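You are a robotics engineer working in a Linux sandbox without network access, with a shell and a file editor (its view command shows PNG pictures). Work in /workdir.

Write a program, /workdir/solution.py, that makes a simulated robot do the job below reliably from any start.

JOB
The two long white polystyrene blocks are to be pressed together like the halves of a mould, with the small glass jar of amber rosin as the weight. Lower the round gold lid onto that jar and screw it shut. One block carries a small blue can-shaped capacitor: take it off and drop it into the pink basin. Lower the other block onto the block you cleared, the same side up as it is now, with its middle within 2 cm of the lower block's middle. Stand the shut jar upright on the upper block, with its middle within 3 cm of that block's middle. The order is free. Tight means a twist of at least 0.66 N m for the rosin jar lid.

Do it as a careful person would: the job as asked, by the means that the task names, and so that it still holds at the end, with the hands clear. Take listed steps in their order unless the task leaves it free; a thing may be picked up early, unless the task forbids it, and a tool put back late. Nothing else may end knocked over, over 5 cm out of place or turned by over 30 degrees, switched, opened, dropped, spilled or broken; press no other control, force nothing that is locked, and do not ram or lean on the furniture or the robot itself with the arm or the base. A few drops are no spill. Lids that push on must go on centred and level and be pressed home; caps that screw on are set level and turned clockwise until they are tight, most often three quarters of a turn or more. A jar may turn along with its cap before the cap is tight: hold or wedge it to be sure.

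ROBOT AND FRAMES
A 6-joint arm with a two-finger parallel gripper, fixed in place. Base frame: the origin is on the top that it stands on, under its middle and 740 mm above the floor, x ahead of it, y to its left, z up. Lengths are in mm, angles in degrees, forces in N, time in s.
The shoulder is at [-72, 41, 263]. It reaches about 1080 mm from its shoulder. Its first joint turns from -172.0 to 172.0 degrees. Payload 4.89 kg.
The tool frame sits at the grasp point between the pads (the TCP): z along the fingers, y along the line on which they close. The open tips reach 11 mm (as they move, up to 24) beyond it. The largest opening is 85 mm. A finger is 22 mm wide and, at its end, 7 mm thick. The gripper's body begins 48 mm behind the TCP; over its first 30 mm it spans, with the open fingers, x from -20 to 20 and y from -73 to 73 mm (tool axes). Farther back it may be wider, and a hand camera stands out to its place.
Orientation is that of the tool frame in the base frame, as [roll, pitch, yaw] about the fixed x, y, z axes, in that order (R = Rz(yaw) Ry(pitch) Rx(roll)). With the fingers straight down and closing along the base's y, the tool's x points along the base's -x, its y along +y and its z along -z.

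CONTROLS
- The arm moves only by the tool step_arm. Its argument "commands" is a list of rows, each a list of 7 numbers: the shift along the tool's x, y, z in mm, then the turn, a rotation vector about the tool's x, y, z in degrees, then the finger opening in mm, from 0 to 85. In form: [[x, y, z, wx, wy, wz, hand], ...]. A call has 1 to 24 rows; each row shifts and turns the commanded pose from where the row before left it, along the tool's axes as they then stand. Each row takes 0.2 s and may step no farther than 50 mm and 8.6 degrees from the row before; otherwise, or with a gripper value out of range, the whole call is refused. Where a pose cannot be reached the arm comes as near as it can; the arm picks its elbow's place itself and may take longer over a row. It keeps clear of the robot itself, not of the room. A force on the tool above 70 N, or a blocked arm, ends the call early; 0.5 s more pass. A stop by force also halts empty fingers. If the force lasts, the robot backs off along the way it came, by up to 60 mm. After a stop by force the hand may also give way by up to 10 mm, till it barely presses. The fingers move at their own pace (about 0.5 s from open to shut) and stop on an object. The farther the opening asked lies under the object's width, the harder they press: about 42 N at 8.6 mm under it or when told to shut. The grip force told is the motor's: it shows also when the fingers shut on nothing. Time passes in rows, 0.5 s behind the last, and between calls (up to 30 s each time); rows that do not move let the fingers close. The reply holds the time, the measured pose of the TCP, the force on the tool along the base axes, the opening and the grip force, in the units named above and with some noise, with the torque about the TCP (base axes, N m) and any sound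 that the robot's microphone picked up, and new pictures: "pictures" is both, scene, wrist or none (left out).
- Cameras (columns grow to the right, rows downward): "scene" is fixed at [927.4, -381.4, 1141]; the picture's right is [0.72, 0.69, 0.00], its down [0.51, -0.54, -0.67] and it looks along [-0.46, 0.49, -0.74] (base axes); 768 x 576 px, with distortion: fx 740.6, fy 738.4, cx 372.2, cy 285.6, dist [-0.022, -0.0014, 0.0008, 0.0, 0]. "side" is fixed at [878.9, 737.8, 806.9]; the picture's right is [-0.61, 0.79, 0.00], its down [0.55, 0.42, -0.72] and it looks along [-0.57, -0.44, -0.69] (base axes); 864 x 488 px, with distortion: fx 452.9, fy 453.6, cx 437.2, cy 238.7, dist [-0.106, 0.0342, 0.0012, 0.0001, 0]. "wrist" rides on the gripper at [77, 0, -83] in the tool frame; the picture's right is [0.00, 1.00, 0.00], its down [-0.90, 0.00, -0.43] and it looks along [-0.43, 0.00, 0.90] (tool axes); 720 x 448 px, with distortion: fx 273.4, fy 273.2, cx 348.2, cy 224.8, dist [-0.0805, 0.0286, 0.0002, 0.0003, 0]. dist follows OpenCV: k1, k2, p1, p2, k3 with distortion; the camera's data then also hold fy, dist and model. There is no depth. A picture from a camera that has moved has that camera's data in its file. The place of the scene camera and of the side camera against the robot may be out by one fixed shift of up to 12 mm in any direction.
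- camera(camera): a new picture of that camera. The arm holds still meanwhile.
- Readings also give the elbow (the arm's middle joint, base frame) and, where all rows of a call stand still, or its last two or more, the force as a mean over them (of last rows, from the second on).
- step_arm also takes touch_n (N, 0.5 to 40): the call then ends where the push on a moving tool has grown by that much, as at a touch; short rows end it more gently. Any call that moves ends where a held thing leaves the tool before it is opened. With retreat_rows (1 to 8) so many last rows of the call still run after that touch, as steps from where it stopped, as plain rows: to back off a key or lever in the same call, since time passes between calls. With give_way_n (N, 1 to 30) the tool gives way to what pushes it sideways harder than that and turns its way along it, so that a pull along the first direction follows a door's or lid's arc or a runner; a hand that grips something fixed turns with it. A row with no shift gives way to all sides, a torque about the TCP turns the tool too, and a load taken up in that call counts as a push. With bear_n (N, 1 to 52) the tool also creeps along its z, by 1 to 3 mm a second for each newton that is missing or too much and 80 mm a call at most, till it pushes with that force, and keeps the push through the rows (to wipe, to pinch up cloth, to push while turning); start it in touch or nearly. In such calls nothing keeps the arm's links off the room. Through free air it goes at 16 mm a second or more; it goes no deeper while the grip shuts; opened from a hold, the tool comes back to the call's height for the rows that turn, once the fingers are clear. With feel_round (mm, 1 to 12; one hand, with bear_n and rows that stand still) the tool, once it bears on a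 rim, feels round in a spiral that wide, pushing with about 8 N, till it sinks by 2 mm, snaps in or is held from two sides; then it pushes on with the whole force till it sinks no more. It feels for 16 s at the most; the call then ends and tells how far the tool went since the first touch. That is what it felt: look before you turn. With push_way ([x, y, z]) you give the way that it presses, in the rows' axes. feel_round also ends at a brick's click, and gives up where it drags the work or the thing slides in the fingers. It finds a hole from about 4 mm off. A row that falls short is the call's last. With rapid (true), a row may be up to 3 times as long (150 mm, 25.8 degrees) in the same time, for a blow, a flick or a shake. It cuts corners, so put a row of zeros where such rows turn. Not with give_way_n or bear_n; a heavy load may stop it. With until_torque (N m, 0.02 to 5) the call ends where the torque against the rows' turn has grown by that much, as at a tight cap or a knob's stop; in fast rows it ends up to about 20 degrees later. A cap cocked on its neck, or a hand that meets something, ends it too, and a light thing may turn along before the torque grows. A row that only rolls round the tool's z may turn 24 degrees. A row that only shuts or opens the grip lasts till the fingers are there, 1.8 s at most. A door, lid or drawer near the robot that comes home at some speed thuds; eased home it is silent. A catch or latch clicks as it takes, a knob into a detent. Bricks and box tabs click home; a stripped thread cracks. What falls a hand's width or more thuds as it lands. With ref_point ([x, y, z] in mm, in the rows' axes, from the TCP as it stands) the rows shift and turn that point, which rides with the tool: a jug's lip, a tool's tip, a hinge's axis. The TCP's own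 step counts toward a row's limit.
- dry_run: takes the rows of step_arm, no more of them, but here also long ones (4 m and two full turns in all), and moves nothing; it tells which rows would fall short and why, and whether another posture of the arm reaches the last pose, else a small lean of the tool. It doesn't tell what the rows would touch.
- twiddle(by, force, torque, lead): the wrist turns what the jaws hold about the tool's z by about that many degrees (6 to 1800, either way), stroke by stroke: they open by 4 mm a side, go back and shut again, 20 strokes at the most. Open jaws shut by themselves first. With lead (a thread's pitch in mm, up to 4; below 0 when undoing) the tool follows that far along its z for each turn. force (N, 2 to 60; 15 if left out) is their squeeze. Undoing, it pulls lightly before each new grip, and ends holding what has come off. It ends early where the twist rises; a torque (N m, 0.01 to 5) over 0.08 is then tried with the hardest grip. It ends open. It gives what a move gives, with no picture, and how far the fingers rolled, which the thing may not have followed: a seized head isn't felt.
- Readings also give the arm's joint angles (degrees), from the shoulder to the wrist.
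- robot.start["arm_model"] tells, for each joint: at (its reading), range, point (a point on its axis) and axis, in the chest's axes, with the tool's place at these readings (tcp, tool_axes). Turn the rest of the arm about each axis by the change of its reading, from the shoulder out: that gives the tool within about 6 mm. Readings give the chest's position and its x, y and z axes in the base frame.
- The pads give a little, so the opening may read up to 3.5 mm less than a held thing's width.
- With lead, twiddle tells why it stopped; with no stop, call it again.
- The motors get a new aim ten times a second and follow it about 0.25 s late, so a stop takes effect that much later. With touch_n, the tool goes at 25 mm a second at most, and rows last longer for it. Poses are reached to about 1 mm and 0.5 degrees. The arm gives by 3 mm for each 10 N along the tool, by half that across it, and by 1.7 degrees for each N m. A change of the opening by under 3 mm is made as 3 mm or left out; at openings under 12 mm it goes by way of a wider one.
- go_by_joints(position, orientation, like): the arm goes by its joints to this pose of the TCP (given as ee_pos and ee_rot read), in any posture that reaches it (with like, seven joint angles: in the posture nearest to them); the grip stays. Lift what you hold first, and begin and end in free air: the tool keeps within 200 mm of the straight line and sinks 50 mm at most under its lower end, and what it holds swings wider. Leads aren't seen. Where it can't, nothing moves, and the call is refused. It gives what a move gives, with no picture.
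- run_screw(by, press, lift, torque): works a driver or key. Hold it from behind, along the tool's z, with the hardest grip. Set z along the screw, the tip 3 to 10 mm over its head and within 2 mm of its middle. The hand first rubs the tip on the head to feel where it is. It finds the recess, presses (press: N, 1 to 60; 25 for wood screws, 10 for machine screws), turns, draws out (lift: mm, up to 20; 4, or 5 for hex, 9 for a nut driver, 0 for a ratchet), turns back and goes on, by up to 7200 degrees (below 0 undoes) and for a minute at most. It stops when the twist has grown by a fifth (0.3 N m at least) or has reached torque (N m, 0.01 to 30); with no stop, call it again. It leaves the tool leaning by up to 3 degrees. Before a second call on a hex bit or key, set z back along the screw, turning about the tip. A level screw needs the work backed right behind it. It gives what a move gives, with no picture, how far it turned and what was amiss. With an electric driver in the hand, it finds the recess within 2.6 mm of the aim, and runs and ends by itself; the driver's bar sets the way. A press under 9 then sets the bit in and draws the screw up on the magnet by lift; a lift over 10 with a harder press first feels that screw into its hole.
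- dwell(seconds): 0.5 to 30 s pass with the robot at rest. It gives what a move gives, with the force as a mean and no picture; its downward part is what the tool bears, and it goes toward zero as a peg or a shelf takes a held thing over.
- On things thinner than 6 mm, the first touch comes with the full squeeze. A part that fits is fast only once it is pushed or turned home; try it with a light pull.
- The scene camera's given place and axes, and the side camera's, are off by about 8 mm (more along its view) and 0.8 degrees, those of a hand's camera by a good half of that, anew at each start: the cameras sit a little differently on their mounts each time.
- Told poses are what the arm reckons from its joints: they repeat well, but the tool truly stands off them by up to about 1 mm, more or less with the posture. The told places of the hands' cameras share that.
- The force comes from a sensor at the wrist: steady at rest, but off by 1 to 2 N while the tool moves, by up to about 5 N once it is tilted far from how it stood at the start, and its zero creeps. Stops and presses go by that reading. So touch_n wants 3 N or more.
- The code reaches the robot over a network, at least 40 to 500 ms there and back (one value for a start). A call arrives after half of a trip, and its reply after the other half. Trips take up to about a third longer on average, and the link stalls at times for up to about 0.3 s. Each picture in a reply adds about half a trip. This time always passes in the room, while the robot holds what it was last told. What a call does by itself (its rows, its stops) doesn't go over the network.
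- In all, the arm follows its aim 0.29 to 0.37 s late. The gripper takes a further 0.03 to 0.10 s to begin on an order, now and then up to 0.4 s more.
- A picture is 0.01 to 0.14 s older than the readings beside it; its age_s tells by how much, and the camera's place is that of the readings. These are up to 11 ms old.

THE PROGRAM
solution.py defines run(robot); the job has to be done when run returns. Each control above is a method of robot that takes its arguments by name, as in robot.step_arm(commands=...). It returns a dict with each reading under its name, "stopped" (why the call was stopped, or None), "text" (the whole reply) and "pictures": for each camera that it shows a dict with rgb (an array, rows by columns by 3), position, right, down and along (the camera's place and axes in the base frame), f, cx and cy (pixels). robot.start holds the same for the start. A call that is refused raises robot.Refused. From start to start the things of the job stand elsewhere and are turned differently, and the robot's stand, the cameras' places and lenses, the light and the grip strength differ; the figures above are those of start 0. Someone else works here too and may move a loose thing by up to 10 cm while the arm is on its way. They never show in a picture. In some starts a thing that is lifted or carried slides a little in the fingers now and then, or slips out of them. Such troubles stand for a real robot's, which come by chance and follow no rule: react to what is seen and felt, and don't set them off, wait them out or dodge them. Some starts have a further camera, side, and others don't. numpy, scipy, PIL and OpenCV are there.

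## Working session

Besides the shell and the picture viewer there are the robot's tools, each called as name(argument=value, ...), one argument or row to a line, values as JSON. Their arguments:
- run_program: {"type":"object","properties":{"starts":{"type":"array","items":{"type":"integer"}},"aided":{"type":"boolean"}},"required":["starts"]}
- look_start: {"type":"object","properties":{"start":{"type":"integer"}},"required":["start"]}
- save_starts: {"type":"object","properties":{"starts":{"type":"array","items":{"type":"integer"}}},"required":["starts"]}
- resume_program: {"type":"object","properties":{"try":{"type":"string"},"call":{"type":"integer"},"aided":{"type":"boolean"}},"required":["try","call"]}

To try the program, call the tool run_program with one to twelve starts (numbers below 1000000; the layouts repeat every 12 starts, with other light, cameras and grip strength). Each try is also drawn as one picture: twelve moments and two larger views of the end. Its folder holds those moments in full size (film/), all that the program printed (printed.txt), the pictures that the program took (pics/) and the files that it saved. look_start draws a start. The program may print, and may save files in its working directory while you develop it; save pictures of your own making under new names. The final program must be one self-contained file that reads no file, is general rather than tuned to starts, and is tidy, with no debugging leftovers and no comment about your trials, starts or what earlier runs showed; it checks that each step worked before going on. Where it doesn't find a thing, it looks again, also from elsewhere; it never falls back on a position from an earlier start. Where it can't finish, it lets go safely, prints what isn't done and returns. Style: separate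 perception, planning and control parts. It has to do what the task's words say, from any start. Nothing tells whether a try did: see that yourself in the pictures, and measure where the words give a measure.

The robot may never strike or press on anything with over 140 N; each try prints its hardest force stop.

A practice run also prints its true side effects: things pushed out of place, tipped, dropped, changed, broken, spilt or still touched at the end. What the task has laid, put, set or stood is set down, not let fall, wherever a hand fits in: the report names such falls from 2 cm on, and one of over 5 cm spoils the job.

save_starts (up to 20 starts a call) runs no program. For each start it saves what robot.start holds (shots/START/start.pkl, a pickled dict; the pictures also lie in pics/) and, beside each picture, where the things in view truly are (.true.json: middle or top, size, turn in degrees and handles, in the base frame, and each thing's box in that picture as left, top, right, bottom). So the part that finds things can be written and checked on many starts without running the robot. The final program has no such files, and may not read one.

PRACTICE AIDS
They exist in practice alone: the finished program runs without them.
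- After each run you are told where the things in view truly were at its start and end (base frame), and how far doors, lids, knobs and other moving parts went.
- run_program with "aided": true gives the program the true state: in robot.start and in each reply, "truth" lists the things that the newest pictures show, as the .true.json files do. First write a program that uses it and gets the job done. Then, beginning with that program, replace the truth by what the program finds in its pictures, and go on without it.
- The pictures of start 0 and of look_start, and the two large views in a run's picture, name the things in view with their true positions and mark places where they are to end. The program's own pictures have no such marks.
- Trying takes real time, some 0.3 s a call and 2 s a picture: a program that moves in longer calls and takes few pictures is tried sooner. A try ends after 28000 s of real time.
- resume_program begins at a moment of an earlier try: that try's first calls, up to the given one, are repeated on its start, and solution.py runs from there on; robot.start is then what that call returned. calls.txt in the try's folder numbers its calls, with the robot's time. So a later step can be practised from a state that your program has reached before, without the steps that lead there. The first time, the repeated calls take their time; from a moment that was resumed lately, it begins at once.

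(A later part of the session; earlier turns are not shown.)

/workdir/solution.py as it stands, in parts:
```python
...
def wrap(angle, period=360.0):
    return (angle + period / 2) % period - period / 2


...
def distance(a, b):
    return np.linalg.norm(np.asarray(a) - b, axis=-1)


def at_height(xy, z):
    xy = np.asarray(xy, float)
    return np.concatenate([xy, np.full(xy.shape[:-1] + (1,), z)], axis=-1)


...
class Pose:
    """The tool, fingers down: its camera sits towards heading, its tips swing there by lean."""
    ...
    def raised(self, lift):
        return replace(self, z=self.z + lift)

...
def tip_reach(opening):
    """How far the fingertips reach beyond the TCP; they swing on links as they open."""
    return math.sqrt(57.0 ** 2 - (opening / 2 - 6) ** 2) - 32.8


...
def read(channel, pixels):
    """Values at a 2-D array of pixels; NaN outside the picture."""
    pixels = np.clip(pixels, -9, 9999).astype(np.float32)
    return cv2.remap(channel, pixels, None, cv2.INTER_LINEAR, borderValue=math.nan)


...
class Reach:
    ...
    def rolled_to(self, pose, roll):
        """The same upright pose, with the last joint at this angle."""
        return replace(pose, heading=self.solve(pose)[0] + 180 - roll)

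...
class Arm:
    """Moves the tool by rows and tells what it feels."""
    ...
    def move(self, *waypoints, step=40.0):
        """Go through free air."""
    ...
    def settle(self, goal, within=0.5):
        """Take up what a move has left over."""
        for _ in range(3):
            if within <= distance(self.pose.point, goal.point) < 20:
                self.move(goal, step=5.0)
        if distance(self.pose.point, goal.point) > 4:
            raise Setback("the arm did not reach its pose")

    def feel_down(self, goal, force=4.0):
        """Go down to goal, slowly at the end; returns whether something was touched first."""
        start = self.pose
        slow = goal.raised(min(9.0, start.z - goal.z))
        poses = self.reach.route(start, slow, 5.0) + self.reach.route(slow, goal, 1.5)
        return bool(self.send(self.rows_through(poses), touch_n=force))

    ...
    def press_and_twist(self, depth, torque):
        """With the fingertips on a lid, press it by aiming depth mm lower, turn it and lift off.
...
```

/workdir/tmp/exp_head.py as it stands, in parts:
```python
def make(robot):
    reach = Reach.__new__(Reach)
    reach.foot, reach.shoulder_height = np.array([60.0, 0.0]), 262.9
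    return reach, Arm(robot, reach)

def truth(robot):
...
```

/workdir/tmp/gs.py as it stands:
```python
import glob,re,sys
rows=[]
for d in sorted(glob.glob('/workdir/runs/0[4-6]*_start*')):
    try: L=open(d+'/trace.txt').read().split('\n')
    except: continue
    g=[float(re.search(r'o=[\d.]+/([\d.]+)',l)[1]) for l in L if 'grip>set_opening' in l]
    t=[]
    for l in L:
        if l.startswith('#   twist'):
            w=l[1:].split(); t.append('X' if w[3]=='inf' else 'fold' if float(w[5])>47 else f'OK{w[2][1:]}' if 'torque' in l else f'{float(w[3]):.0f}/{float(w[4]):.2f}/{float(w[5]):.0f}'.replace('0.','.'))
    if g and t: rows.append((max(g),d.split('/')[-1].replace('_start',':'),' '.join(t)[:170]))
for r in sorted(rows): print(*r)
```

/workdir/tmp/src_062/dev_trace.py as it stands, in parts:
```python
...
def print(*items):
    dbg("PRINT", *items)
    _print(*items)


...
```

```bash
cd /workdir && ls runs | tail -15; grep -n "twist\|top\|run down\|lid on" runs/063_start225/printed.txt | head -60; cat exp.sh; cat tmp/exp_head.py; cat tmp/exp11.py; sed -n 1,12p src/3_control.py; grep -n "TIGHT_TORQUES\|FULL_PRESS\|TIP_OPENING" src/*.py
```

```text
062_start224
062_start225
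062_start226
062_start227
062_start228
062_start229
062_start230
062_start231
062_start232
062_start233
062_start234
062_start235
063_start224
063_start225
063_start227
#!/bin/sh
cd /workdir && cat src/[0-3]*.py tmp/exp_head.py $1 > solution.py

def make(robot):
    reach = Reach.__new__(Reach)
    reach.foot, reach.shoulder_height = np.array([60.0, 0.0]), 262.9
    return reach, Arm(robot, reach)

def truth(robot):
    r = robot.camera(camera="scene")
    t = r["truth"]; t = t["things"] if isinstance(t, dict) else t
    jar = [x for x in t if x["name"] == "rosin jar"]
    lid = [x for x in t if x["name"].startswith("rosin jar") and x["name"] != "rosin jar"]
    if not jar or not lid:
        r = robot.camera(camera="wrist")
        t = r["truth"]; t = t["things"] if isinstance(t, dict) else t
        jar = jar or [x for x in t if x["name"] == "rosin jar"]
        lid = lid or [x for x in t if x["name"].startswith("rosin jar") and x["name"] != "rosin jar"]
    return jar[0], lid[0]

def dbg(*a): print(*a)

LOG = open("log.txt", "w")
def stroke(arm, reach, xy, depth, opening, plan, comp=0.1, tilt=0.04, rapid=False, torque=2):
    pose = reach.rolled_to(Pose(xy, 43.5 + tip_reach(opening), 0.0), -30)
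    arm.order = opening
    arm.move(pose.raised(8))
    arm.settle(pose.raised(8), 0.8)
    arm.feel_down(pose.raised(-4))
    zero = arm.state['torque'][2]
    swing = reach.solve(pose)[0]
    out, side = at_height(direction(swing), 0), at_height(direction(swing + 90), 0)
    loc = lambda v: (round(float(np.dot(v, out)), 2), round(float(np.dot(v, side)), 2))
    def rows(plan, depth):
        axes, res = arm.axes, []
        for share, turn, o in plan:
            dz = share * depth
            w = axes.T @ (side * tilt * dz) + [0, 0, turn]
            res.append([*(axes.T @ (-out * comp * dz) + [0, 0, dz]), *w, o])
            axes = axes @ Rotation.from_rotvec(w, degrees=True).as_matrix()
        return res
    stopped = arm.send(rows(plan, depth), until_torque=torque, **(dict(rapid=True) if rapid else {})) or ""
    s = arm.state
    text = f"d={depth:.1f} F={s['contact_force'][2]} T={s['torque'][2] - zero:.2f} o={s['opening']}/{s['grasp_force']} {stopped[11:32]}"
    F = None if stopped else s['contact_force'][2]
    arm.order = 85.0 if arm.opening > 47 else plan[-1][2]
    arm.send(rows([(-0.5, 0, arm.order)] * 2, 0 if stopped else depth) + [[0, 0, -15, 0, 0, 0, arm.order]])
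    arm.unload()
    arm.rise(10)
    return text, F


def plan(os, shares=(.3, .3, .3, .034, .033, .033), turns=(0, 0, 0, 15, 24, 24)):
    return os[0], [(0, 1, os[0])] + list(zip(shares, turns, os[1:]))

PLANS = dict(now=plan((47, 43, 39, 35, 35, 35, 35)), late=plan((47, 47, 42, 37, 32, 32, 32)),
             late2=plan((47, 47, 43, 39, 35, 32, 32)), late3=plan((49, 49, 45, 41, 37, 33, 29)),
             late4=plan((47, 47, 47, 41, 35, 35, 35)), wide=plan((50, 50, 45, 40, 35, 35, 35)))
def run(robot):
    reach, arm = make(robot)
    jar, lid = truth(robot)
    depth = 0.96 * 67.5 * (0.09 + 0.0006 * distance(jar["centre"][:2], reach.foot))
    for rep in range(5):
        for name, (opening, steps) in PLANS.items():
            out, F = stroke(arm, reach, np.array(lid["centre"][:2]), depth, opening, steps, 0.1, 0.04, True, 0.72)
            if F is None: depth -= 0.7 * ("force" in out)
            elif F > 60: depth *= (1 + (67.3 / F - 1) * 0.3)
            j2, l2 = truth(robot)
            print(name, out, "| lid", round(wrap(lid["yaw"] - l2["yaw"])), "rel", round(wrap(l2["yaw"] - j2["yaw"])), "moved", np.array(j2["centre"][:2]) - jar["centre"][:2], file=LOG, flush=True)
            jar, lid = j2, l2
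# ======================================================================================
# Control
# ======================================================================================

class Arm:
    """Moves the tool by rows and tells what it feels."""
    SQUEEZE = 9.0       # opening asked under a thing's width for the full grip
    # Row by row: share of the depth, turn, and how far the fingers have closed.
    STROKE = ((0, 1, 0), (0.3, 0, 0), (0.3, 0, 5), (0.3, 0, 10), (0.034, 15, 15), (0.033, 24, 15),
              (0.033, 24, 15))

    def __init__(self, robot, reach):
src/4_job.py:7:TIGHT_TORQUES = [0.72] * 4 + [0.69] * 5     # stroke by stroke; 0.66 is needed
src/4_job.py:8:FULL_PRESS = 67.5           # on the lid; the jar then bears over 0.7 N m before it turns along
src/4_job.py:9:TIP_OPENING = 47.0          # sets the fingertips just inside the lid's rim
src/4_job.py:384:            return self.reach.rolled_to(Pose(jar.xy, jar.top + tip_reach(TIP_OPENING), 0.0), -30.0)
src/4_job.py:388:        self.arm.order = TIP_OPENING
src/4_job.py:427:        depth = 0.95 * FULL_PRESS * (0.09 + 0.0006 * stretch)
src/4_job.py:428:        for torque in TIGHT_TORQUES:
src/4_job.py:435:                depth *= np.clip(FULL_PRESS / press, 0.955, 1.05)
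```

```bash
cd /workdir && cat tmp/tr.py; cat tmp/rel.py; grep -n "until_torque" runs/063_start225/calls.txt | cut -c1-160 | head -30; python tmp/gs.py | tail -90
```

```text
"""compact trace: tr.py run [from [to]]"""
import sys,re,glob
d=glob.glob(f'/workdir/runs/{sys.argv[1]}*')[0]
a=int(sys.argv[2]) if len(sys.argv)>2 else 1; b=int(sys.argv[3]) if len(sys.argv)>3 else 9999
last={}; n=0
for l in open(d+'/trace.txt'):
    if l.startswith('#'):
        if a<=n<=b: print(l.rstrip()[:200])
        continue
    n=int(l.split()[0]); head,rest=l.rstrip().split(': ',1)
    names=head.split()[-1].split('>')
    if rest.startswith(('wrist','scene','side')):
        cam=rest.split()[0]; items=rest[len(cam)+1:].split('; '); ch=[]
        for it in items:
            if it and it not in last: ch.append(it.replace('.0','').replace('polystyre','B').replace('dead capa','C').replace('rosin jar','J').replace('scrap bas','S')); last[it]=1
        rest=cam+' '+'; '.join(ch)
    else:
        rest=re.sub(r"stopped in row (\d+): the ",r"STOP\1 ",rest).replace(', ',',').replace("'",'')[:175]
    if a<=n<=b: print(n,'>'.join(names[1:][-3:]),rest)
"""rel.py RUN: lid-jar yaw after each stroke"""
import sys,glob,re
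for d in sorted(glob.glob(f'/workdir/runs/{sys.argv[1]}*'),key=lambda d:int(d.split('start')[-1])):
    out=[]; last=None; pend=''
    for l in open(d+'/trace.txt'):
        if l.startswith('#'):
            w=l[1:].split()
            if w[0]=='twist': pend+=f'd{w[1]}:'+('X' if w[3]=='inf' else 'fold' if float(w[5])>47 else f'OK{w[2]}' if 'torque' in l else f'{float(w[3]):.0f}')
            if 'run down' in l: pend+='rd'+l.split()[3]
            continue
        js=re.findall(r'rosin jar \[([-\d.]+), ([-\d.]+), ([-\d.]+)\] y([-\d.]+)',l)
        if len(js)==2 and abs(float(js[0][0])-float(js[1][0]))<6 and abs(float(js[0][1])-float(js[1][1]))<6 and pend:
            js.sort(key=lambda j:float(j[2]))
            out.append(f"{pend}>{(float(js[1][3])-float(js[0][3])+180)%360-180:.0f}"); pend=''
    print(d.split('start')[-1]+':',' '.join(out),pend)
22.0 041:143 64/.65/46 67/.66/46 OK.72
22.2 042:159 64/.59/42 66/.37/46 OK.72
22.5 043:157 67/.71/43 64/.63/42 OK.72
22.6 042:161 OK.72
22.7 045:157 66/.62/40 67/.68/42 69/.68/43 65/.68/42 OK.69
22.8 042:157 66/.71/40 67/.68/42 fold OK.72
22.8 043:176 63/.62/43 OK.72
23.0 044:157 66/.69/40 OK.72
23.9 041:147 64/.64/40 66/.62/46 OK.72
24.7 058:222 OK.72
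24.7 059:223 65/.63/42 OK.72
24.8 042:165 65/.63/36 OK.72
24.8 047:182 66/.70/37 67/.68/38 OK.72
24.8 049:223 65/.69/42 67/.63/42 OK.72
25.1 056:223 65/.61/38 68/.65/40 66/.62/38 OK.72
25.2 058:223 65/.61/38 OK.72
25.4 043:171 65/.25/40 64/.62/42 67/.67/42 OK.72
25.6 042:156 66/.34/40 67/.43/38 66/.25/38 65/.28/38 OK.69
25.7 059:212 65/.70/38 OK.72
26.0 041:148 66/.70/37 OK.72
26.1 043:173 OK.72
26.3 058:212 66/.63/39 68/.67/39 OK.72
26.6 041:135 OK.72
26.7 042:158 66/.32/36 68/.37/36 OK.72
26.8 060:219 64/.70/40 OK.72
26.9 041:144 66/.68/39 OK.72
26.9 058:215 66/.69/42 67/.69/44 OK.72
27.1 060:215 66/.30/39 OK.72
27.2 058:219 65/.74/41 OK.72
27.5 058:217 65/.40/38 OK.72
27.7 041:137 66/.69/37 64/.64/36 67/.70/35 OK.72
27.7 042:160 OK.72
27.7 060:217 66/.38/38 OK.72
28.3 061:217 66/.70/37 OK.72
28.5 045:174 OK.72
28.7 059:218 68/.38/36 OK.72
28.8 058:218 67/.28/35 66/.35/36 68/.25/37 OK.72
28.9 061:218 67/.64/36 OK.72
29.1 043:174 OK.72
29.5 044:174 64/.36/38 OK.72
29.5 061:214 67/.40/36 OK.72
29.7 043:170 65/.57/33 X 64/.60/34 OK.72
29.8 058:214 OK.72
29.8 060:214 67/.35/35 OK.72
30.2 059:214 67/.27/35 OK.72
30.7 041:127 OK.72
30.8 058:221 OK.72
30.8 060:220 OK.72
30.9 047:187 66/.35/35 OK.72
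30.9 058:220 OK.72
31.0 056:220 64/.68/35 OK.72
31.0 059:216 67/.67/38 66/.64/36 OK.72
31.3 058:216 67/.39/38 67/.64/37 66/.15/38 OK.72
32.3 042:166 OK.72
32.5 041:150 66/.38/38 67/.63/37 OK.72
32.5 043:166 66/.71/37 OK.72
32.6 043:175 65/.43/36 OK.72
32.7 043:168 66/.39/36 68/.29/36 OK.72
32.9 041:149 OK.72
32.9 044:166 67/.38/36 66/.67/36 OK.72
33.7 041:145 65/.36/34 OK.72
34.3 060:213 OK.72
34.8 058:213 OK.72
34.9 045:177 OK.72
35.0 043:177 OK.72
35.4 044:177 68/.29/33 62/.01/39 fold 64/-.04/36 OK.69
35.9 042:162 X 65/.61/36 64/.65/37 OK.72
36.1 042:163 67/.38/35 66/.68/36 OK.72
36.6 043:179 67/.42/34 69/.70/35 65/.31/33 X 64/.33/34 OK.69
37.3 063:224 67/.53/33 OK.72
37.4 043:172 67/.69/35 59/.17/42 OK.72
40.2 063:227 66/.30/33 OK.72
41.5 042:164 67/.68/34 67/.71/36 OK.72
41.7 042:167 66/.69/34 OK.72
42.8 063:225 63/.13/25 65/.08/35 66/.21/32 X 62/.15/34 58/.16/36 58/.00/46 56/-.06/38 62/.29/33 60/-.10/40 67/.31/34 41/.01/46 58/.12/30 OK.69
43.6 041:146 65/.61/36 OK.72
44.6 041:142 65/.70/36 OK.72
```

```bash
cd /workdir && grep -n "^#" runs/063_start225/trace.txt | cut -c1-140; python tmp/rel.py 063; n=$(grep -n "twist" runs/063_start225/trace.txt | head -1); python tmp/tr.py 063_start225 | grep -n "press_and_twist\|touch_lid" | head -60
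```

```text
24:#   mount [-2.65  2.52  2.24 -0.07  0.    0.6 ] 0.95 ['lower block', 'upper block', 'capacitor', 'jar', 'lid']
46:#   litter 3784.0 4420.0
62:#   lid on [ 0.7 -0.7  4.7]
64:#   feel stopped in row 3: it sank and bears again, or is held from two sides; the commanded pose is now the measured one
67:#   run down 99 -1.9
76:#   top -0.5
82:#   top -0.5
84:#   twist 34.9 0.72 62.6 0.13 25.2 
92:#   top -0.6
94:#   twist 34.9 0.72 65.4 0.08 35.1 
101:#   top -0.5
103:#   twist 34.9 0.72 65.8 0.21 31.8 
110:#   top -0.6
112:#   twist 34.9 0.72 inf 0.04 31.8 row 7: the force on the tool 
118:#   top -0.5
120:#   twist 33.4 0.69 62.0 0.15 34.4 
127:#   top -0.4
129:#   twist 33.4 0.69 57.8 0.16 35.5 
136:#   top -0.4
138:#   twist 33.4 0.69 58.3 0.0 46.2 
148:#   top -0.5
150:#   twist 33.4 0.69 55.6 -0.06 38.5 
158:#   top -0.4
160:#   twist 33.4 0.69 62.4 0.29 32.9 
163:#   PRINT tighten: the jar turns along before the lid is tight
169:#   top -0.4
171:#   twist 35.8 0.72 59.6 -0.1 40.0 
178:#   top -0.6
180:#   twist 35.8 0.72 67.2 0.31 33.7 
187:#   top -0.5
189:#   twist 35.9 0.72 41.4 0.01 45.9 
196:#   top -0.5
198:#   twist 35.9 0.72 58.2 0.12 30.3 
205:#   top -0.4
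207:#   twist 35.9 0.69 1.3 0.01 32.9 row 7: the torque grew by the
228:#   stack 0.47511457695616083
243:#   end 0.2052203231750861 180.0 0.39600984041268866
244:#   PRINT The job is done.
224: rd84>8 d29.9:67>-8 d30.0:OK0.72>-9 
225: rd99>156 d34.9:63>142 d34.9:65>142 d34.9:66>141 d34.9:X>142 d33.4:62>142 d33.4:58>142 d33.4:58>142 d33.4:56>142 d33.4:62>142 d35.8:60>142 d35.8:67>141 d35.9:41>141 d35.9:58>141 d35.9:OK0.69>142 
227: rd85>39 d35.3:66>22 d36.4:OK0.72>21 
74:69 touch_lid>move t=139.9 n=3  p=[815.9,54.3,75.2] r=[-179.9,0.1,-155.9] F=[0.0,-0.1,0.6] Tz=0.02 o=47.4/0.2
75:70 touch_lid>feel_down t=142.0 n=8 {touch_n: 4.0} p=[815.8,54.5,64.4] r=[-179.9,0.1,-155.9] F=[0.4,0.8,1.6] Tz=-0.01 o=47.4/0.4 STOP6 force on the tool changed by
80:74 touch_lid>move t=146.9 n=3  p=[816.1,54.7,74.6] r=[-179.8,0.2,-155.9] F=[0.1,0.3,0.6] Tz=0.01 o=47.4/0.0
81:75 touch_lid>feel_down t=149.2 n=8 {touch_n: 4.0} p=[816.6,54.2,64.4] r=[179.8,-0.1,-155.9] F=[-0.1,0.2,1.6] Tz=0.0 o=47.4/0.1 STOP7 force on the tool changed by
83:76 press_and_twist t=152.8 n=7 {until_torque: 0.72,rapid: True} p=[821.5,54.0,65.7] r=[179.7,0.2,140.6] F=[1.3,0.4,62.6] Tz=0.13 o=25.2/2.4
85:77 press_and_twist t=154.5 n=5  p=[816.7,54.1,77.4] r=[179.8,-0.2,140.3] F=[0.4,0.4,-0.6] Tz=-0.03 o=31.4/0.2 STOP5 held thing left the tool; th
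86:78 press_and_twist t=156.1 n=3  p=[816.5,54.2,98.7] r=[179.8,-0.2,140.2] F=[-0.1,0.3,-0.1] Tz=-0.01 o=31.4/0.0
89:81 touch_lid>move t=161.2 n=3  p=[818.1,57.0,73.7] r=[-179.6,-0.1,-156.0] F=[0.1,0.4,0.8] Tz=0.01 o=47.4/0.1
90:82 touch_lid>settle>move t=162.4 n=1  p=[818.2,56.7,75.2] r=[-179.9,0.3,-155.5] F=[0.3,0.8,0.5] Tz=0.01 o=47.4/0.1
91:83 touch_lid>feel_down t=164.7 n=8 {touch_n: 4.0} p=[818.6,56.8,64.3] r=[179.7,-0.1,-156.1] F=[-0.4,0.3,1.5] Tz=0.01 o=47.4/0.0 STOP7 force on the tool changed by
93:84 press_and_twist t=168.2 n=7 {until_torque: 0.72,rapid: True} p=[823.2,55.9,63.9] r=[179.8,0.0,140.4] F=[0.5,0.4,65.4] Tz=0.08 o=35.1/19.2
95:85 press_and_twist t=169.9 n=5  p=[818.8,56.5,81.5] r=[179.9,-0.2,139.6] F=[-0.1,0.7,-0.2] Tz=0.0 o=32.9/0.1 STOP5 held thing left the tool; th
96:86 press_and_twist t=171.5 n=3  p=[818.6,56.6,103.3] r=[179.9,-0.2,139.7] F=[0.3,0.5,-0.1] Tz=-0.02 o=32.9/0.1
99:89 touch_lid>move t=176.8 n=3  p=[821.0,59.3,74.4] r=[-179.8,0.2,-156.0] F=[0.0,0.1,0.8] Tz=0.02 o=47.4/0.0
100:90 touch_lid>feel_down t=179.1 n=8 {touch_n: 4.0} p=[822.0,58.5,64.4] r=[179.9,-0.1,-155.5] F=[-0.2,0.6,1.3] Tz=0.03 o=47.4/0.0 STOP7 force on the tool changed by
102:91 press_and_twist t=182.5 n=7 {until_torque: 0.72,rapid: True} p=[826.0,57.7,64.7] r=[179.8,0.4,141.1] F=[0.0,-1.4,65.8] Tz=0.21 o=31.8/15.8
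104:92 press_and_twist t=184.1 n=5  p=[822.0,58.6,77.9] r=[179.9,0.0,140.8] F=[-0.1,0.1,0.1] Tz=-0.03 o=31.8/0.1 STOP5 held thing left the tool; th
105:93 press_and_twist t=185.7 n=3  p=[821.7,58.6,99.2] r=[179.9,0.0,140.8] F=[0.1,0.2,-0.3] Tz=-0.02 o=31.8/0.1
108:96 touch_lid>move t=190.8 n=3  p=[823.4,60.3,75.2] r=[-179.8,-0.2,-155.7] F=[-0.1,0.8,0.2] Tz=0.02 o=47.4/0.0
109:97 touch_lid>feel_down t=193.1 n=8 {touch_n: 4.0} p=[823.5,60.0,64.3] r=[179.9,0.2,-155.7] F=[0.1,0.1,1.4] Tz=0.02 o=47.4/0.3 STOP7 force on the tool changed by
111:98 press_and_twist t=195.8 n=7 {until_torque: 0.72,rapid: True} p=[828.6,59.3,66.2] r=[179.9,0.1,148.5] F=[-1.1,0.5,5.4] Tz=0.04 o=31.8/0.1 STOP7 force on the tool passed its
113:99 press_and_twist t=197.5 n=3  p=[828.5,59.5,85.3] r=[179.8,0.2,148.1] F=[0.3,0.0,-0.3] Tz=-0.02 o=31.8/0.1
116:102 touch_lid>move t=202.6 n=3  p=[829.0,62.5,75.2] r=[179.9,-0.2,-155.4] F=[-0.2,0.0,0.9] Tz=0.01 o=47.4/0.1
117:103 touch_lid>feel_down t=204.6 n=8 {touch_n: 4.0} p=[829.3,62.2,64.4] r=[179.9,-0.2,-155.5] F=[-0.1,-0.2,1.4] Tz=0.01 o=47.4/0.0 STOP5 force on the tool changed by
119:104 press_and_twist t=208.1 n=7 {until_torque: 0.69,rapid: True} p=[832.9,61.8,64.3] r=[180.0,0.1,141.0] F=[-3.0,0.7,62.0] Tz=0.15 o=34.4/15.2
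121:105 press_and_twist t=209.9 n=5  p=[829.4,62.5,82.3] r=[-179.9,0.0,140.9] F=[0.3,0.1,0.1] Tz=-0.01 o=32.9/0.1 STOP5 held thing left the tool; th
122:106 press_and_twist t=211.5 n=3  p=[829.1,62.5,103.4] r=[-179.9,0.0,140.9] F=[0.1,0.1,0.2] Tz=-0.01 o=32.9/0.1
125:109 touch_lid>move t=216.8 n=3  p=[831.4,62.7,74.6] r=[-180.0,0.1,-155.5] F=[0.5,0.2,0.3] Tz=0.01 o=47.4/0.2
126:110 touch_lid>feel_down t=219.1 n=8 {touch_n: 4.0} p=[831.5,62.7,64.5] r=[179.8,-0.2,-155.0] F=[0.4,0.5,1.1] Tz=0.01 o=47.4/0.6 STOP7 force on the tool changed by
128:111 press_and_twist t=222.5 n=7 {until_torque: 0.69,rapid: True} p=[836.1,61.5,62.5] r=[-179.9,0.3,141.3] F=[-0.5,-2.2,57.8] Tz=0.16 o=35.5/20.5
130:112 press_and_twist t=224.2 n=5  p=[832.2,62.9,82.3] r=[-179.9,-0.1,141.1] F=[-0.3,-0.2,-0.2] Tz=-0.01 o=31.8/0.0 STOP5 held thing left the tool; th
131:113 press_and_twist t=225.8 n=3  p=[831.9,62.7,103.7] r=[-179.8,-0.2,141.1] F=[0.4,0.1,-0.4] Tz=-0.01 o=31.8/0.0
134:116 touch_lid>move t=230.9 n=3  p=[832.2,64.7,74.8] r=[179.7,0.2,-155.3] F=[0.3,0.4,0.7] Tz=0.02 o=47.4/0.0
135:117 touch_lid>feel_down t=233.3 n=8 {touch_n: 4.0} p=[833.2,64.6,64.5] r=[-179.9,-0.1,-155.3] F=[0.4,0.5,1.7] Tz=0.02 o=47.4/0.2 STOP7 force on the tool changed by
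137:118 press_and_twist t=236.8 n=7 {until_torque: 0.69,rapid: True} p=[837.3,64.0,61.0] r=[-180.0,0.4,141.2] F=[-0.9,0.3,58.3] Tz=0.0 o=46.2/29.7
139:119 press_and_twist t=238.5 n=5  p=[832.9,64.6,81.9] r=[-180.0,0.2,141.1] F=[-0.3,0.4,0.1] Tz=0.0 o=31.8/0.1 STOP5 held thing left the tool; th
140:120 press_and_twist t=240.0 n=3  p=[833.0,64.6,102.9] r=[180.0,0.2,141.0] F=[0.2,0.5,0.0] Tz=-0.03 o=31.8/0.0
143:123 touch_lid>move t=245.1 n=3  p=[834.9,68.6,74.1] r=[-180.0,-0.5,-154.8] F=[-0.2,0.5,0.8] Tz=0.01 o=47.4/0.0
144:124 touch_lid>settle>move t=246.3 n=1  p=[836.5,68.1,75.6] r=[-180.0,0.3,-154.8] F=[-0.5,0.3,0.2] Tz=0.01 o=47.4/0.0
145:125 touch_lid>settle>move t=247.5 n=1  p=[836.0,69.3,74.6] r=[-180.0,0.3,-154.8] F=[-0.1,0.3,0.0] Tz=0.0 o=47.4/0.2
146:126 touch_lid>settle>move t=248.8 n=1  p=[836.0,68.2,74.7] r=[180.0,-0.4,-154.8] F=[-0.2,-0.1,0.1] Tz=0.01 o=47.4/0.0
147:127 touch_lid>feel_down t=251.0 n=8 {touch_n: 4.0} p=[836.8,67.9,64.4] r=[-180.0,0.3,-154.8] F=[0.1,0.6,1.5] Tz=0.01 o=47.4/0.3 STOP7 force on the tool changed by
149:128 press_and_twist t=254.7 n=7 {until_torque: 0.69,rapid: True} p=[840.5,68.0,61.0] r=[179.7,0.2,141.1] F=[2.9,0.2,55.6] Tz=-0.06 o=38.5/22.8
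151:129 press_and_twist t=256.4 n=5  p=[836.6,67.8,76.1] r=[179.9,0.0,141.2] F=[-0.2,-0.2,-0.1] Tz=-0.02 o=28.5/0.0 STOP4 held thing left the tool; th
152:130 press_and_twist t=257.9 n=3  p=[836.3,67.9,96.9] r=[179.9,0.1,141.2] F=[0.3,0.1,-0.4] Tz=-0.02 o=31.8/0.0
155:133 touch_lid>move t=263.1 n=3  p=[836.6,67.5,74.4] r=[-179.8,-0.2,-154.9] F=[-0.1,-0.2,0.7] Tz=-0.01 o=47.4/0.1
156:134 touch_lid>settle>move t=264.3 n=1  p=[837.6,68.4,75.5] r=[-179.8,-0.2,-154.9] F=[-0.1,0.3,0.1] Tz=-0.01 o=47.4/0.0
157:135 touch_lid>feel_down t=266.4 n=8 {touch_n: 4.0} p=[837.8,68.5,64.5] r=[179.8,0.1,-154.9] F=[0.2,0.3,1.0] Tz=0.01 o=47.4/0.6 STOP6 force on the tool changed by
159:136 press_and_twist t=269.9 n=7 {until_torque: 0.69,rapid: True} p=[841.8,67.3,65.4] r=[179.8,-0.1,141.8] F=[-1.1,-2.2,62.4] Tz=0.29 o=32.9/17.4
161:137 press_and_twist t=271.6 n=5  p=[836.8,68.5,80.8] r=[179.7,-0.4,141.5] F=[0.5,0.4,0.0] Tz=-0.01 o=31.8/0.1 STOP5 held thing left the tool; th
162:138 press_and_twist t=273.2 n=3  p=[837.1,68.5,101.6] r=[179.8,-0.5,141.5] F=[0.4,0.6,-0.5] Tz=-0.01 o=31.8/0.1
167:142 touch_lid>move t=280.2 n=3  p=[840.5,69.5,74.8] r=[180.0,-0.3,-154.7] F=[0.1,0.5,0.6] Tz=0.01 o=47.4/0.1
168:143 touch_lid>feel_down t=282.6 n=8 {touch_n: 4.0} p=[840.8,70.5,64.5] r=[180.0,0.4,-154.8] F=[0.6,0.7,1.2] Tz=0.0 o=47.4/0.2 STOP7 force on the tool changed by
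170:144 press_and_twist t=286.1 n=7 {until_torque: 0.72,rapid: True} p=[845.4,70.3,62.1] r=[179.4,0.6,141.3] F=[3.6,0.2,59.6] Tz=-0.1 o=40.0/23.1
172:145 press_and_twist t=287.8 n=5  p=[841.2,70.2,77.6] r=[179.7,0.1,141.2] F=[-0.3,0.1,0.0] Tz=-0.01 o=31.8/0.1 STOP5 held thing left the tool; th
173:146 press_and_twist t=289.6 n=3  p=[841.2,70.2,98.9] r=[179.8,0.1,141.2] F=[0.3,0.6,-0.4] Tz=-0.03 o=31.8/0.1
176:149 touch_lid>move t=295.0 n=3  p=[842.2,71.4,74.7] r=[-180.0,0.0,-154.4] F=[0.0,0.5,0.4] Tz=0.02 o=47.4/0.1
177:150 touch_lid>feel_down t=297.1 n=8 {touch_n: 4.0} p=[842.5,72.0,64.3] r=[-180.0,0.0,-154.4] F=[0.1,0.5,1.4] Tz=0.02 o=47.4/0.1 STOP6 force on the tool changed by
179:151 press_and_twist t=300.7 n=7 {until_torque: 0.72,rapid: True} p=[847.2,71.3,65.0] r=[179.8,0.4,142.1] F=[0.8,-0.3,67.2] Tz=0.31 o=33.7/20.3
181:152 press_and_twist t=302.4 n=5  p=[843.0,71.6,80.4] r=[180.0,-0.1,141.3] F=[0.6,0.7,-0.5] Tz=-0.02 o=31.8/0.0 STOP5 held thing left the tool; th
```

```bash
cd /workdir && grep -n "^class Reach" -A75 src/2_planning.py; sed -n 12,100p src/3_control.py; sed -n 17,36p src/4_job.py; sed -n 70,80p runs/063_start225/calls.txt | cut -c1-200
```

```text
5:class Reach:
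6-    """What the arm can reach, and the ways between poses that keep it in one posture."""
7-    SIDE_STEP, ARM, WRIST, TOOL = 133.5, 817.0, 100.0, 242.0
8-    ROLL_LIMIT, NEAREST = 165.0, 260.0
9-    SWING_LIMITS = (-105.0, 118.0)      # farther round, the arm would meet the robot's body
10-
11-    def __init__(self, start):
12-        joints = np.array(start["arm_model"]["point"]) + start["chest position"]
13-        self.foot = joints[0, :2]
14-        self.hub = at_height(self.foot, joints[1, 2])
15-
16-    def wrist(self, pose):
17-        """The first joint's angle, and the wrist's three corners from the hand to the forearm."""
18-        z = pose.axes[:, 2]
19-        outer = pose.point - self.TOOL * z
20-        aside = math.asin(self.SIDE_STEP / max(distance(outer[:2], self.foot), self.SIDE_STEP))
21-        swing = bearing(outer - self.hub) - math.degrees(aside)
22-        side = at_height(direction(swing + 90), 0)
23-        link = np.cross(z, side)
24-        inner = outer - self.WRIST * link / distance(link, 0)
25-        return swing, np.array([outer, inner, inner - self.SIDE_STEP * side])
26-
27-    def solve(self, pose):
28-        """The angles of the first and the last joint, and how much more the arm could stretch."""
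29-        swing, (outer, inner, forearm_end) = self.wrist(pose)
30-        x, y, _ = pose.axes.T @ (outer - inner)
31-        return swing, bearing([-x, y]), self.ARM - distance(forearm_end, self.hub)
32-
33-    def underside(self, pose):
34-        """Points under the wrist, which comes low when the hand leans; the forearm juts past it."""
35-        corners = self.wrist(pose)[1]
36-        slope = math.acos(min(1.0, distance(corners[2], self.hub) / self.ARM)) + 0.2
37-        corners[2, 2] -= 40 * math.sin(slope)
38-        line = np.linspace(corners[:-1], corners[1:], 4).reshape(-1, 1, 3)
39-        return (line + lattice((-45, 0, 45), (-45, 0, 45), -45)).reshape(-1, 3)
40-
41-    def roll(self, pose):
42-        return self.solve(pose)[1]
43-
44-    def allows(self, pose, spare=28.0):
45-        swing, roll, left = self.solve(pose)
46-        return (left >= spare and abs(roll) <= self.ROLL_LIMIT
47-                and self.SWING_LIMITS[0] <= swing <= self.SWING_LIMITS[1]
48-                and distance(pose.xy, self.foot) > self.NEAREST)
49-
50-    def rolled_to(self, pose, roll):
51-        """The same upright pose, with the last joint at this angle."""
52-        return replace(pose, heading=self.solve(pose)[0] + 180 - roll)
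53-
54-    def drawn_in(self, pose, spare=20.0):
55-        """The pose, brought round and towards the arm's foot as far as needed to be reached."""
56-        swing = self.solve(pose)[0]
57-        back = np.clip(swing, *self.SWING_LIMITS) - swing
58-        pose = replace(pose, xy=self.foot + turned(pose.xy - self.foot, back))
59-        inward = direction(bearing(self.foot - pose.xy))
60-        for _ in range(6):
61-            pose = replace(pose, xy=pose.xy + inward * max(0.0, spare - self.solve(pose)[2]))
62-        return pose
63-
64-    def route(self, start, goal, step):
65-        """Poses from start to goal, in an arc round the foot, without winding the wrist up."""
66-        (swing_a, roll_a, spare_a), (swing_b, roll_b, spare_b) = self.solve(start), self.solve(goal)
67-        turn = swing_b - swing_a - (roll_b - roll_a)
68-        turn += wrap(goal.heading - start.heading - turn)
69-        ends = np.array([[distance(pose.xy, self.foot), bearing(pose.xy - self.foot), pose.z,
70-                          start.heading + turned_by, pose.lean]
71-                         for pose, turned_by in ((start, 0), (goal, turn))])
72-        span = ends[1] - ends[0]
73-        length = math.hypot(span[0], math.radians(span[1]) * ends[:, 0].max(), span[2])
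74-        count = max(1, math.ceil(length / step), math.ceil(math.hypot(span[3], span[4]) / 8))
75-        return [self.drawn_in(Pose(self.foot + radius * direction(angle), *rest),
76-                              min(spare_a, spare_b, 20.0))
77-                for radius, angle, *rest in np.linspace(*ends, count + 1)[1:]]
78-
79-
80-@dataclass(frozen=True)
    def __init__(self, robot, reach):
        self.robot, self.reach = robot, reach
        self.state = robot.start
        self.order = min(WIDE_OPEN, robot.start["opening"])

    @property
    def axes(self):
        return Rotation.from_euler("xyz", self.state["ee_rot"], degrees=True).as_matrix()

    @property
    def pose(self):
        _, y, z = self.axes.T
        heading = bearing(y) + 90
        lean = math.degrees(math.asin(z[:2] @ direction(heading)))
        return Pose(np.array(self.state["ee_pos"][:2]), self.state["ee_pos"][2], heading, lean)

    @property
    def opening(self):
        return float(np.clip(self.state["opening"], 0, WIDE_OPEN))

    @property
    def holding(self):
        return self.state["grasp_force"] > 8 and self.opening > self.order + 1

    def picture(self, camera):
        return self.robot.camera(camera=camera)["pictures"][camera]

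    def send(self, rows, **options):
        """Run rows until one is stopped or falls short; returns why it was stopped, or None."""
        for first in range(0, len(rows), 24):
            commands = [[float(value) for value in row] for row in rows[first:first + 24]]
            try:
                self.state = self.robot.step_arm(commands=commands, **options)
            except self.robot.Refused as refusal:
                raise Setback(f"a move was refused: {refusal}") from refusal
            if self.state["stopped"] or "out of reach" in self.state["text"]:
                return self.state["stopped"]
        return None

    def rows_through(self, poses):
        point, axes, rows = self.pose.point, self.axes, []
        for pose in poses:
            turn = Rotation.from_matrix(axes.T @ pose.axes).as_rotvec(degrees=True)
            parts = math.ceil(max(1, distance(pose.point, point) / 49, distance(turn, 0) / 8.5))
            for _ in range(parts):
                rows.append([*(axes.T @ (pose.point - point)) / parts, *turn / parts, self.order])
                axes = axes @ Rotation.from_rotvec(turn / parts, degrees=True).as_matrix()
            point = pose.point
        return rows

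    def move(self, *waypoints, step=40.0):
        """Go through free air."""
        poses = [self.pose]
        for waypoint in waypoints:
            poses += self.reach.route(poses[-1], waypoint, step)
        stopped = self.send(self.rows_through(poses[1:]))
        if stopped:
            raise Setback(f"a move was cut short ({stopped})")

    def settle(self, goal, within=0.5):
        """Take up what a move has left over."""
        for _ in range(3):
            if within <= distance(self.pose.point, goal.point) < 20:
                self.move(goal, step=5.0)
        if distance(self.pose.point, goal.point) > 4:
            raise Setback("the arm did not reach its pose")

    def feel_down(self, goal, force=4.0):
        """Go down to goal, slowly at the end; returns whether something was touched first."""
        start = self.pose
        slow = goal.raised(min(9.0, start.z - goal.z))
        poses = self.reach.route(start, slow, 5.0) + self.reach.route(slow, goal, 1.5)
        return bool(self.send(self.rows_through(poses), touch_n=force))

    def rise(self, lift, step=20.0):
        self.move(self.pose.raised(lift), step=step)

    def rest(self, rows=3, **options):
        return self.send([[0, 0, 0, 0, 0, 0, self.order]] * rows, **options)

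    def set_opening(self, opening):
        if abs(opening - self.order) > 0.1 or abs(opening - self.opening) > 3:
            self.order = opening
            self.rest(3)

    def grip(self, width):
        """Shut the fingers; returns whether they hold a thing of that width."""
        self.set_opening(width - self.SQUEEZE)
        return self.holding and -4 < self.opening - width < 3
class Job:
    """The steps of the job; each looks first, so that it can be taken up again after a setback."""

    def __init__(self, robot):
        self.robot = robot
        self.reach = Reach(robot.start)
        self.arm = Arm(robot, self.reach)
        self.scene = Scene()
        self.things = self.scene.things
        self.planner = Planner(self.scene, self.reach)
        self.kinds = {LOWER: [BLOCK], UPPER: [BLOCK], CAPACITOR: [CAN, LYING_CAN],
                      "jar": [JAR], "lid": [LID], "basin": [BASIN]}
        self.last_seen = {}         # where to begin the search for a thing that is lost
        self.failed_grasps = []
        self.hold = None
        self.litter = math.inf      # area covered in the basin before the capacitor went in

    # ---- moving and looking ----------------------------------------------------------

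    def travel(self, goal):
70 142.0 s step_arm
71 143.2 s step_arm
72 144.6 s step_arm
73 145.0 s camera
74 146.9 s step_arm
75 149.2 s step_arm
76 152.8 s step_arm
77 154.5 s step_arm
78 156.1 s step_arm
79 158.9 s step_arm
80 159.3 s camera
```

```bash
cd /workdir && python - <<'E'
s=open('tmp/exp_head.py').read()
s=s.replace('''    reach.foot, reach.shoulder_height = np.array([60.0, 0.0]), 262.9
''','''    reach.foot = np.array([60.0, 0.0]); reach.hub = at_height(reach.foot, 262.9)
''')
open('tmp/exp_head.py','w').write(s)
E
cat > tmp/exp12.py <<'E'

def mk(shuts, turns=(1,0,0,0,15,24,24), shares=(0,.3,.3,.3,.034,.033,.033)):
    return tuple(zip(shares, turns, shuts))
PLANS = dict(now=(47, mk((0,0,5,10,15,15,15))),
             less=(47, mk((0,0,3.2,6.4,9.6,9.6,9.6))),
             cont=(47, mk((0,0,3.2,6.4,9.6,12.8,16))),
             )
def run(robot):
    reach, arm = make(robot)
    jar, lid = truth(robot)
    first = np.array(jar["centre"][:2])
    depth = 0.975 * 67.5 * (0.09 + 0.0006 * distance(jar["centre"][:2], reach.foot))
    for rep in range(5):
        for name, (opening, steps) in PLANS.items():
            pose = reach.rolled_to(Pose(np.array(lid["centre"][:2]), 43.5 + tip_reach(opening), 0.0), -30.0)
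            arm.order = opening
            arm.move(pose.raised(10), step=25.0)
            arm.settle(pose.raised(10), 0.8)
            arm.feel_down(pose.raised(-7))
            Arm.STROKE = steps
            print(name, end=" ")
            arm.press_and_twist(depth, 0.72)
            j2, l2 = truth(robot)
            print("      lid", round(wrap(lid["yaw"] - l2["yaw"])), "rel", round(wrap(l2["yaw"] - j2["yaw"])), "moved", np.array(j2["centre"][:2]) - jar["centre"][:2])
            jar, lid = j2, l2
            if distance(jar["centre"][:2], first) > 50:
                return
E
./exp.sh tmp/exp12.py; grep -n "def dbg" -A3 solution.py | head -20
```

```text
1142:def dbg(*a): print(*a)
1143-
1144-def mk(shuts, turns=(1,0,0,0,15,24,24), shares=(0,.3,.3,.3,.034,.033,.033)):
1145-    return tuple(zip(shares, turns, shuts))
```

resume_program(
  try="063_start225",
  call=72,
  aided=true,
)

```text
start 225: the program ran to its end; ended at 268 s after 63 calls; force stops 1, the hardest at 74 N; side effects: none; picture: runs/064_start225/film.png
truly, at the start (base frame, mm): rosin jar middle [813.0, 58.0, 21.0], turned 81.0 degrees; dead capacitor middle [570.0, 0.0, 108.0], turned 180.0 degrees; scrap basin middle [310.0, -295.0, 52.0], turned 180.0 degrees; polystyrene packing block middle [424.0, 7.0, 45.0], turned -180.0 degrees; polystyrene packing block middle [570.0, 0.0, 45.0], turned -180.0 degrees; memory stick middle [568.0, -165.0, 35.0], turned 180.0 degrees; usb hub middle [540.0, -165.0, 9.0], turned 180.0 degrees; rosin jar lid middle [820.0, -50.0, 5.0], turned -180.0 degrees; touch screen middle [617.0, -341.0, 25.0], turned 176.0 degrees; hub cable middle [436.0, -316.0, 7.0]; black wire offcut middle [389.0, -355.0, 63.0]; reversing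 camera lead middle [824.0, -283.0, 4.0]; screen cable middle [466.0, -362.0, 7.0]; touch screen cable middle [462.0, -379.0, 11.0]; old heat sink middle [325.0, -259.0, 13.0], turned 165.0 degrees
truly, at the end (base frame, mm): rosin jar middle [855.0, 88.0, 21.0], turned -85.0 degrees; dead capacitor middle [275.0, -285.0, 22.0], turned 61.0 degrees; scrap basin middle [310.0, -295.0, 52.0], turned 180.0 degrees; polystyrene packing block middle [424.0, 7.0, 45.0], turned -180.0 degrees; polystyrene packing block middle [570.0, 0.0, 45.0], turned 180.0 degrees; rosin jar lid middle [855.0, 88.0, 39.0], turned 55.0 degrees; reversing camera lead middle [824.0, -283.0, 4.0]; memory stick middle [568.0, -165.0, 35.0], turned 180.0 degrees; enter key middle [884.0, -295.0, 14.0], slid to -0.0 (shut 0.0, open 1.0); up arrow key middle [868.0, -296.0, 14.0], slid to -0.0 (shut 0.0, open 1.0); forward arrow key middle [877.0, -302.0, 14.0], slid to -0.0 (shut 0.0, open 1.0); slash key middle [862.0, -304.0, 14.0], slid to -0.0 (shut 0.0, open 1.0); del key middle [901.0, -307.0, 14.0], slid to -0.0 (shut 0.0, open 1.0); back arrow key middle [886.0, -309.0, 14.0], slid to -0.0 (shut 0.0, open 1.0); quote key middle [872.0, -310.0, 14.0], slid to -0.0 (shut 0.0, open 1.0); close bracket key middle [857.0, -312.0, 14.0], slid to -0.0 (shut 0.0, open 1.0)
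truly, parts that move: copy key slides from 0 (shut) to 1 (open) mm: -0 at the start, -0 to -0 on the way, -0 at the end; equals key slides from 0 (shut) to 1 (open) mm: -0 at the start, -0 to -0 on the way, -0 at the end; mute key slides from 0 (shut) to 1 (open) mm: -0 at the start, -0 to -0 on the way, -0 at the end; minus key slides from 0 (shut) to 1 (open) mm: -0 at the start, -0 to -0 on the way, -0 at the end; close bracket key slides from 0 (shut) to 1 (open) mm: -0 at the start, -0 to -0 on the way, -0 at the end; function four key slides from 0 (shut) to 1 (open) mm: -0 at the start, -0 to -0 on the way, -0 at the end; function five key slides from 0 (shut) to 1 (open) mm: -0 at the start, -0 to -0 on the way, -0 at the end; open bracket key slides from 0 (shut) to 1 (open) mm: -0 at the start, -0 to -0 on the way, -0 at the end
now twist 35.9 0.72 62.7 0.15 37.7 
      lid 38 rel 141 moved [1. 1.]
less twist 35.9 0.72 63.4 0.28 40.7 
      lid 48 rel 140 moved [1. 1.]
cont twist 35.9 0.72 21.8 0.09 62.2 
      lid 53 rel 140 moved [ 9. 10.]
now twist 35.9 0.72 inf 0.0 33.3 row 7: the force on the tool 
      lid 56 rel 140 moved [6. 2.]
less twist 35.9 0.72 64.8 0.65 39.6 
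      lid 61 rel 140 moved [4. 2.]
cont twist 35.9 0.72 65.8 0.19 36.6 
      lid 53 rel 140 moved [ 1. -1.]
now twist 35.9 0.72 14.9 0.03 67.3 
      lid 49 rel 140 moved [2. 4.]
less twist 35.9 0.72 66.1 0.63 38.5 
      lid 60 rel 140 moved [4. 1.]
cont twist 35.9 0.72 66.8 0.29 32.6 
      lid 55 rel 140 moved [3. 4.]
now twist 35.9 0.72 50.3 0.02 50.7 
      lid 57 rel 140 moved [8. 9.]
```

```bash
cd /workdir && python - <<'E'
s=open('tmp/exp12.py').read()
a=s.index('PLANS = '); b=s.index('def run(')
s=s[:a]+'''PLANS = dict(less=(47, mk((0,0,3.2,6.4,9.6,9.6,9.6))),
             two=(47, mk((0,0,3.5,7,7,7,7))),
             less49=(49, mk((0,0,3.5,7,10.5,10.5,10.5))),
             )
'''+s[b:]
s=s.replace('0.975 * 67.5','0.985 * 67.5')
open('tmp/exp13.py','w').write(s)
E
./exp.sh tmp/exp13.py
```

```text
(no output)
```

resume_program(
  try="063_start225",
  call=72,
  aided=true,
)

```text
start 225: the program ran to its end; ended at 285 s after 74 calls; force stops 0; side effects: none; picture: runs/065_start225/film.png
truly, at the start (base frame, mm): rosin jar middle [813.0, 58.0, 21.0], turned 81.0 degrees; dead capacitor middle [570.0, 0.0, 108.0], turned 180.0 degrees; scrap basin middle [310.0, -295.0, 52.0], turned 180.0 degrees; polystyrene packing block middle [424.0, 7.0, 45.0], turned -180.0 degrees; polystyrene packing block middle [570.0, 0.0, 45.0], turned -180.0 degrees; memory stick middle [568.0, -165.0, 35.0], turned 180.0 degrees; usb hub middle [540.0, -165.0, 9.0], turned 180.0 degrees; rosin jar lid middle [820.0, -50.0, 5.0], turned -180.0 degrees; touch screen middle [617.0, -341.0, 25.0], turned 176.0 degrees; hub cable middle [436.0, -316.0, 7.0]; black wire offcut middle [389.0, -355.0, 63.0]; reversing camera lead middle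 [824.0, -283.0, 4.0]; screen cable middle [466.0, -362.0, 7.0]; touch screen cable middle [462.0, -379.0, 11.0]; old heat sink middle [325.0, -259.0, 13.0], turned 165.0 degrees
truly, at the end (base frame, mm): rosin jar middle [865.0, 66.0, 21.0], turned 86.0 degrees; dead capacitor middle [275.0, -285.0, 22.0], turned 61.0 degrees; scrap basin middle [310.0, -295.0, 52.0], turned 180.0 degrees; polystyrene packing block middle [424.0, 7.0, 45.0], turned -180.0 degrees; polystyrene packing block middle [570.0, 0.0, 45.0], turned 180.0 degrees; rosin jar lid middle [865.0, 66.0, 39.0], turned -133.0 degrees; reversing camera lead middle [824.0, -283.0, 4.0]; enter key middle [884.0, -295.0, 14.0], slid to -0.0 (shut 0.0, open 1.0); up arrow key middle [868.0, -296.0, 14.0], slid to -0.0 (shut 0.0, open 1.0); forward arrow key middle [877.0, -302.0, 14.0], slid to -0.0 (shut 0.0, open 1.0); memory stick middle [568.0, -165.0, 35.0], turned 180.0 degrees; slash key middle [862.0, -304.0, 14.0], slid to -0.0 (shut 0.0, open 1.0); del key middle [901.0, -307.0, 14.0], slid to -0.0 (shut 0.0, open 1.0); back arrow key middle [886.0, -309.0, 14.0], slid to -0.0 (shut 0.0, open 1.0); quote key middle [872.0, -310.0, 14.0], slid to -0.0 (shut 0.0, open 1.0); close bracket key middle [857.0, -312.0, 14.0], slid to -0.0 (shut 0.0, open 1.0)
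truly, parts that move: up arrow key slides from 0 (shut) to 1 (open) mm: -0 at the start, -0 to -0 on the way, -0 at the end; enter key slides from 0 (shut) to 1 (open) mm: -0 at the start, -0 to -0 on the way, -0 at the end; slash key slides from 0 (shut) to 1 (open) mm: -0 at the start, -0 to -0 on the way, -0 at the end; forward arrow key slides from 0 (shut) to 1 (open) mm: -0 at the start, -0 to -0 on the way, -0 at the end; close bracket key slides from 0 (shut) to 1 (open) mm: -0 at the start, -0 to -0 on the way, -0 at the end; quote key slides from 0 (shut) to 1 (open) mm: -0 at the start, -0 to -0 on the way, -0 at the end; back arrow key slides from 0 (shut) to 1 (open) mm: -0 at the start, -0 to -0 on the way, -0 at the end; del key slides from 0 (shut) to 1 (open) mm: -0 at the start, -0 to -0 on the way, -0 at the end
less twist 36.2 0.72 8.1 -0.04 34.4 row 7: the torque grew by the
      lid 61 rel 141 moved [8. 2.]
two twist 36.2 0.72 1.0 -0.02 48.5 row 7: the torque grew by the
      lid 61 rel 141 moved [6. 1.]
less49 twist 36.2 0.72 1.1 0.01 45.1 row 7: the torque grew by the
      lid 59 rel 141 moved [ 1. -3.]
less twist 36.2 0.72 8.3 0.01 34.4 row 7: the torque grew by the
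      lid 61 rel 140 moved [7. 0.]
two twist 36.2 0.72 65.8 0.74 41.1 
      lid 62 rel 141 moved [2. 0.]
less49 twist 36.2 0.72 4.3 0.02 35.9 row 7: the torque grew by the
      lid 59 rel 141 moved [8. 4.]
less twist 36.2 0.72 66.3 0.65 39.6 
      lid 62 rel 141 moved [3. 1.]
two twist 36.2 0.72 56.5 0.03 45.5 
      lid 47 rel 141 moved [0. 3.]
less49 twist 36.2 0.72 5.5 -0.01 35.5 row 7: the torque grew by the
      lid 61 rel 140 moved [4. 1.]
less twist 36.2 0.72 65.7 0.64 40.0 
      lid 62 rel 141 moved [3. 1.]
two twist 36.2 0.72 64.5 0.37 41.4 
      lid 62 rel 141 moved [ 3. -1.]
less49 twist 36.2 0.72 64.6 0.63 40.0 
      lid 61 rel 141 moved [4. 2.]
```

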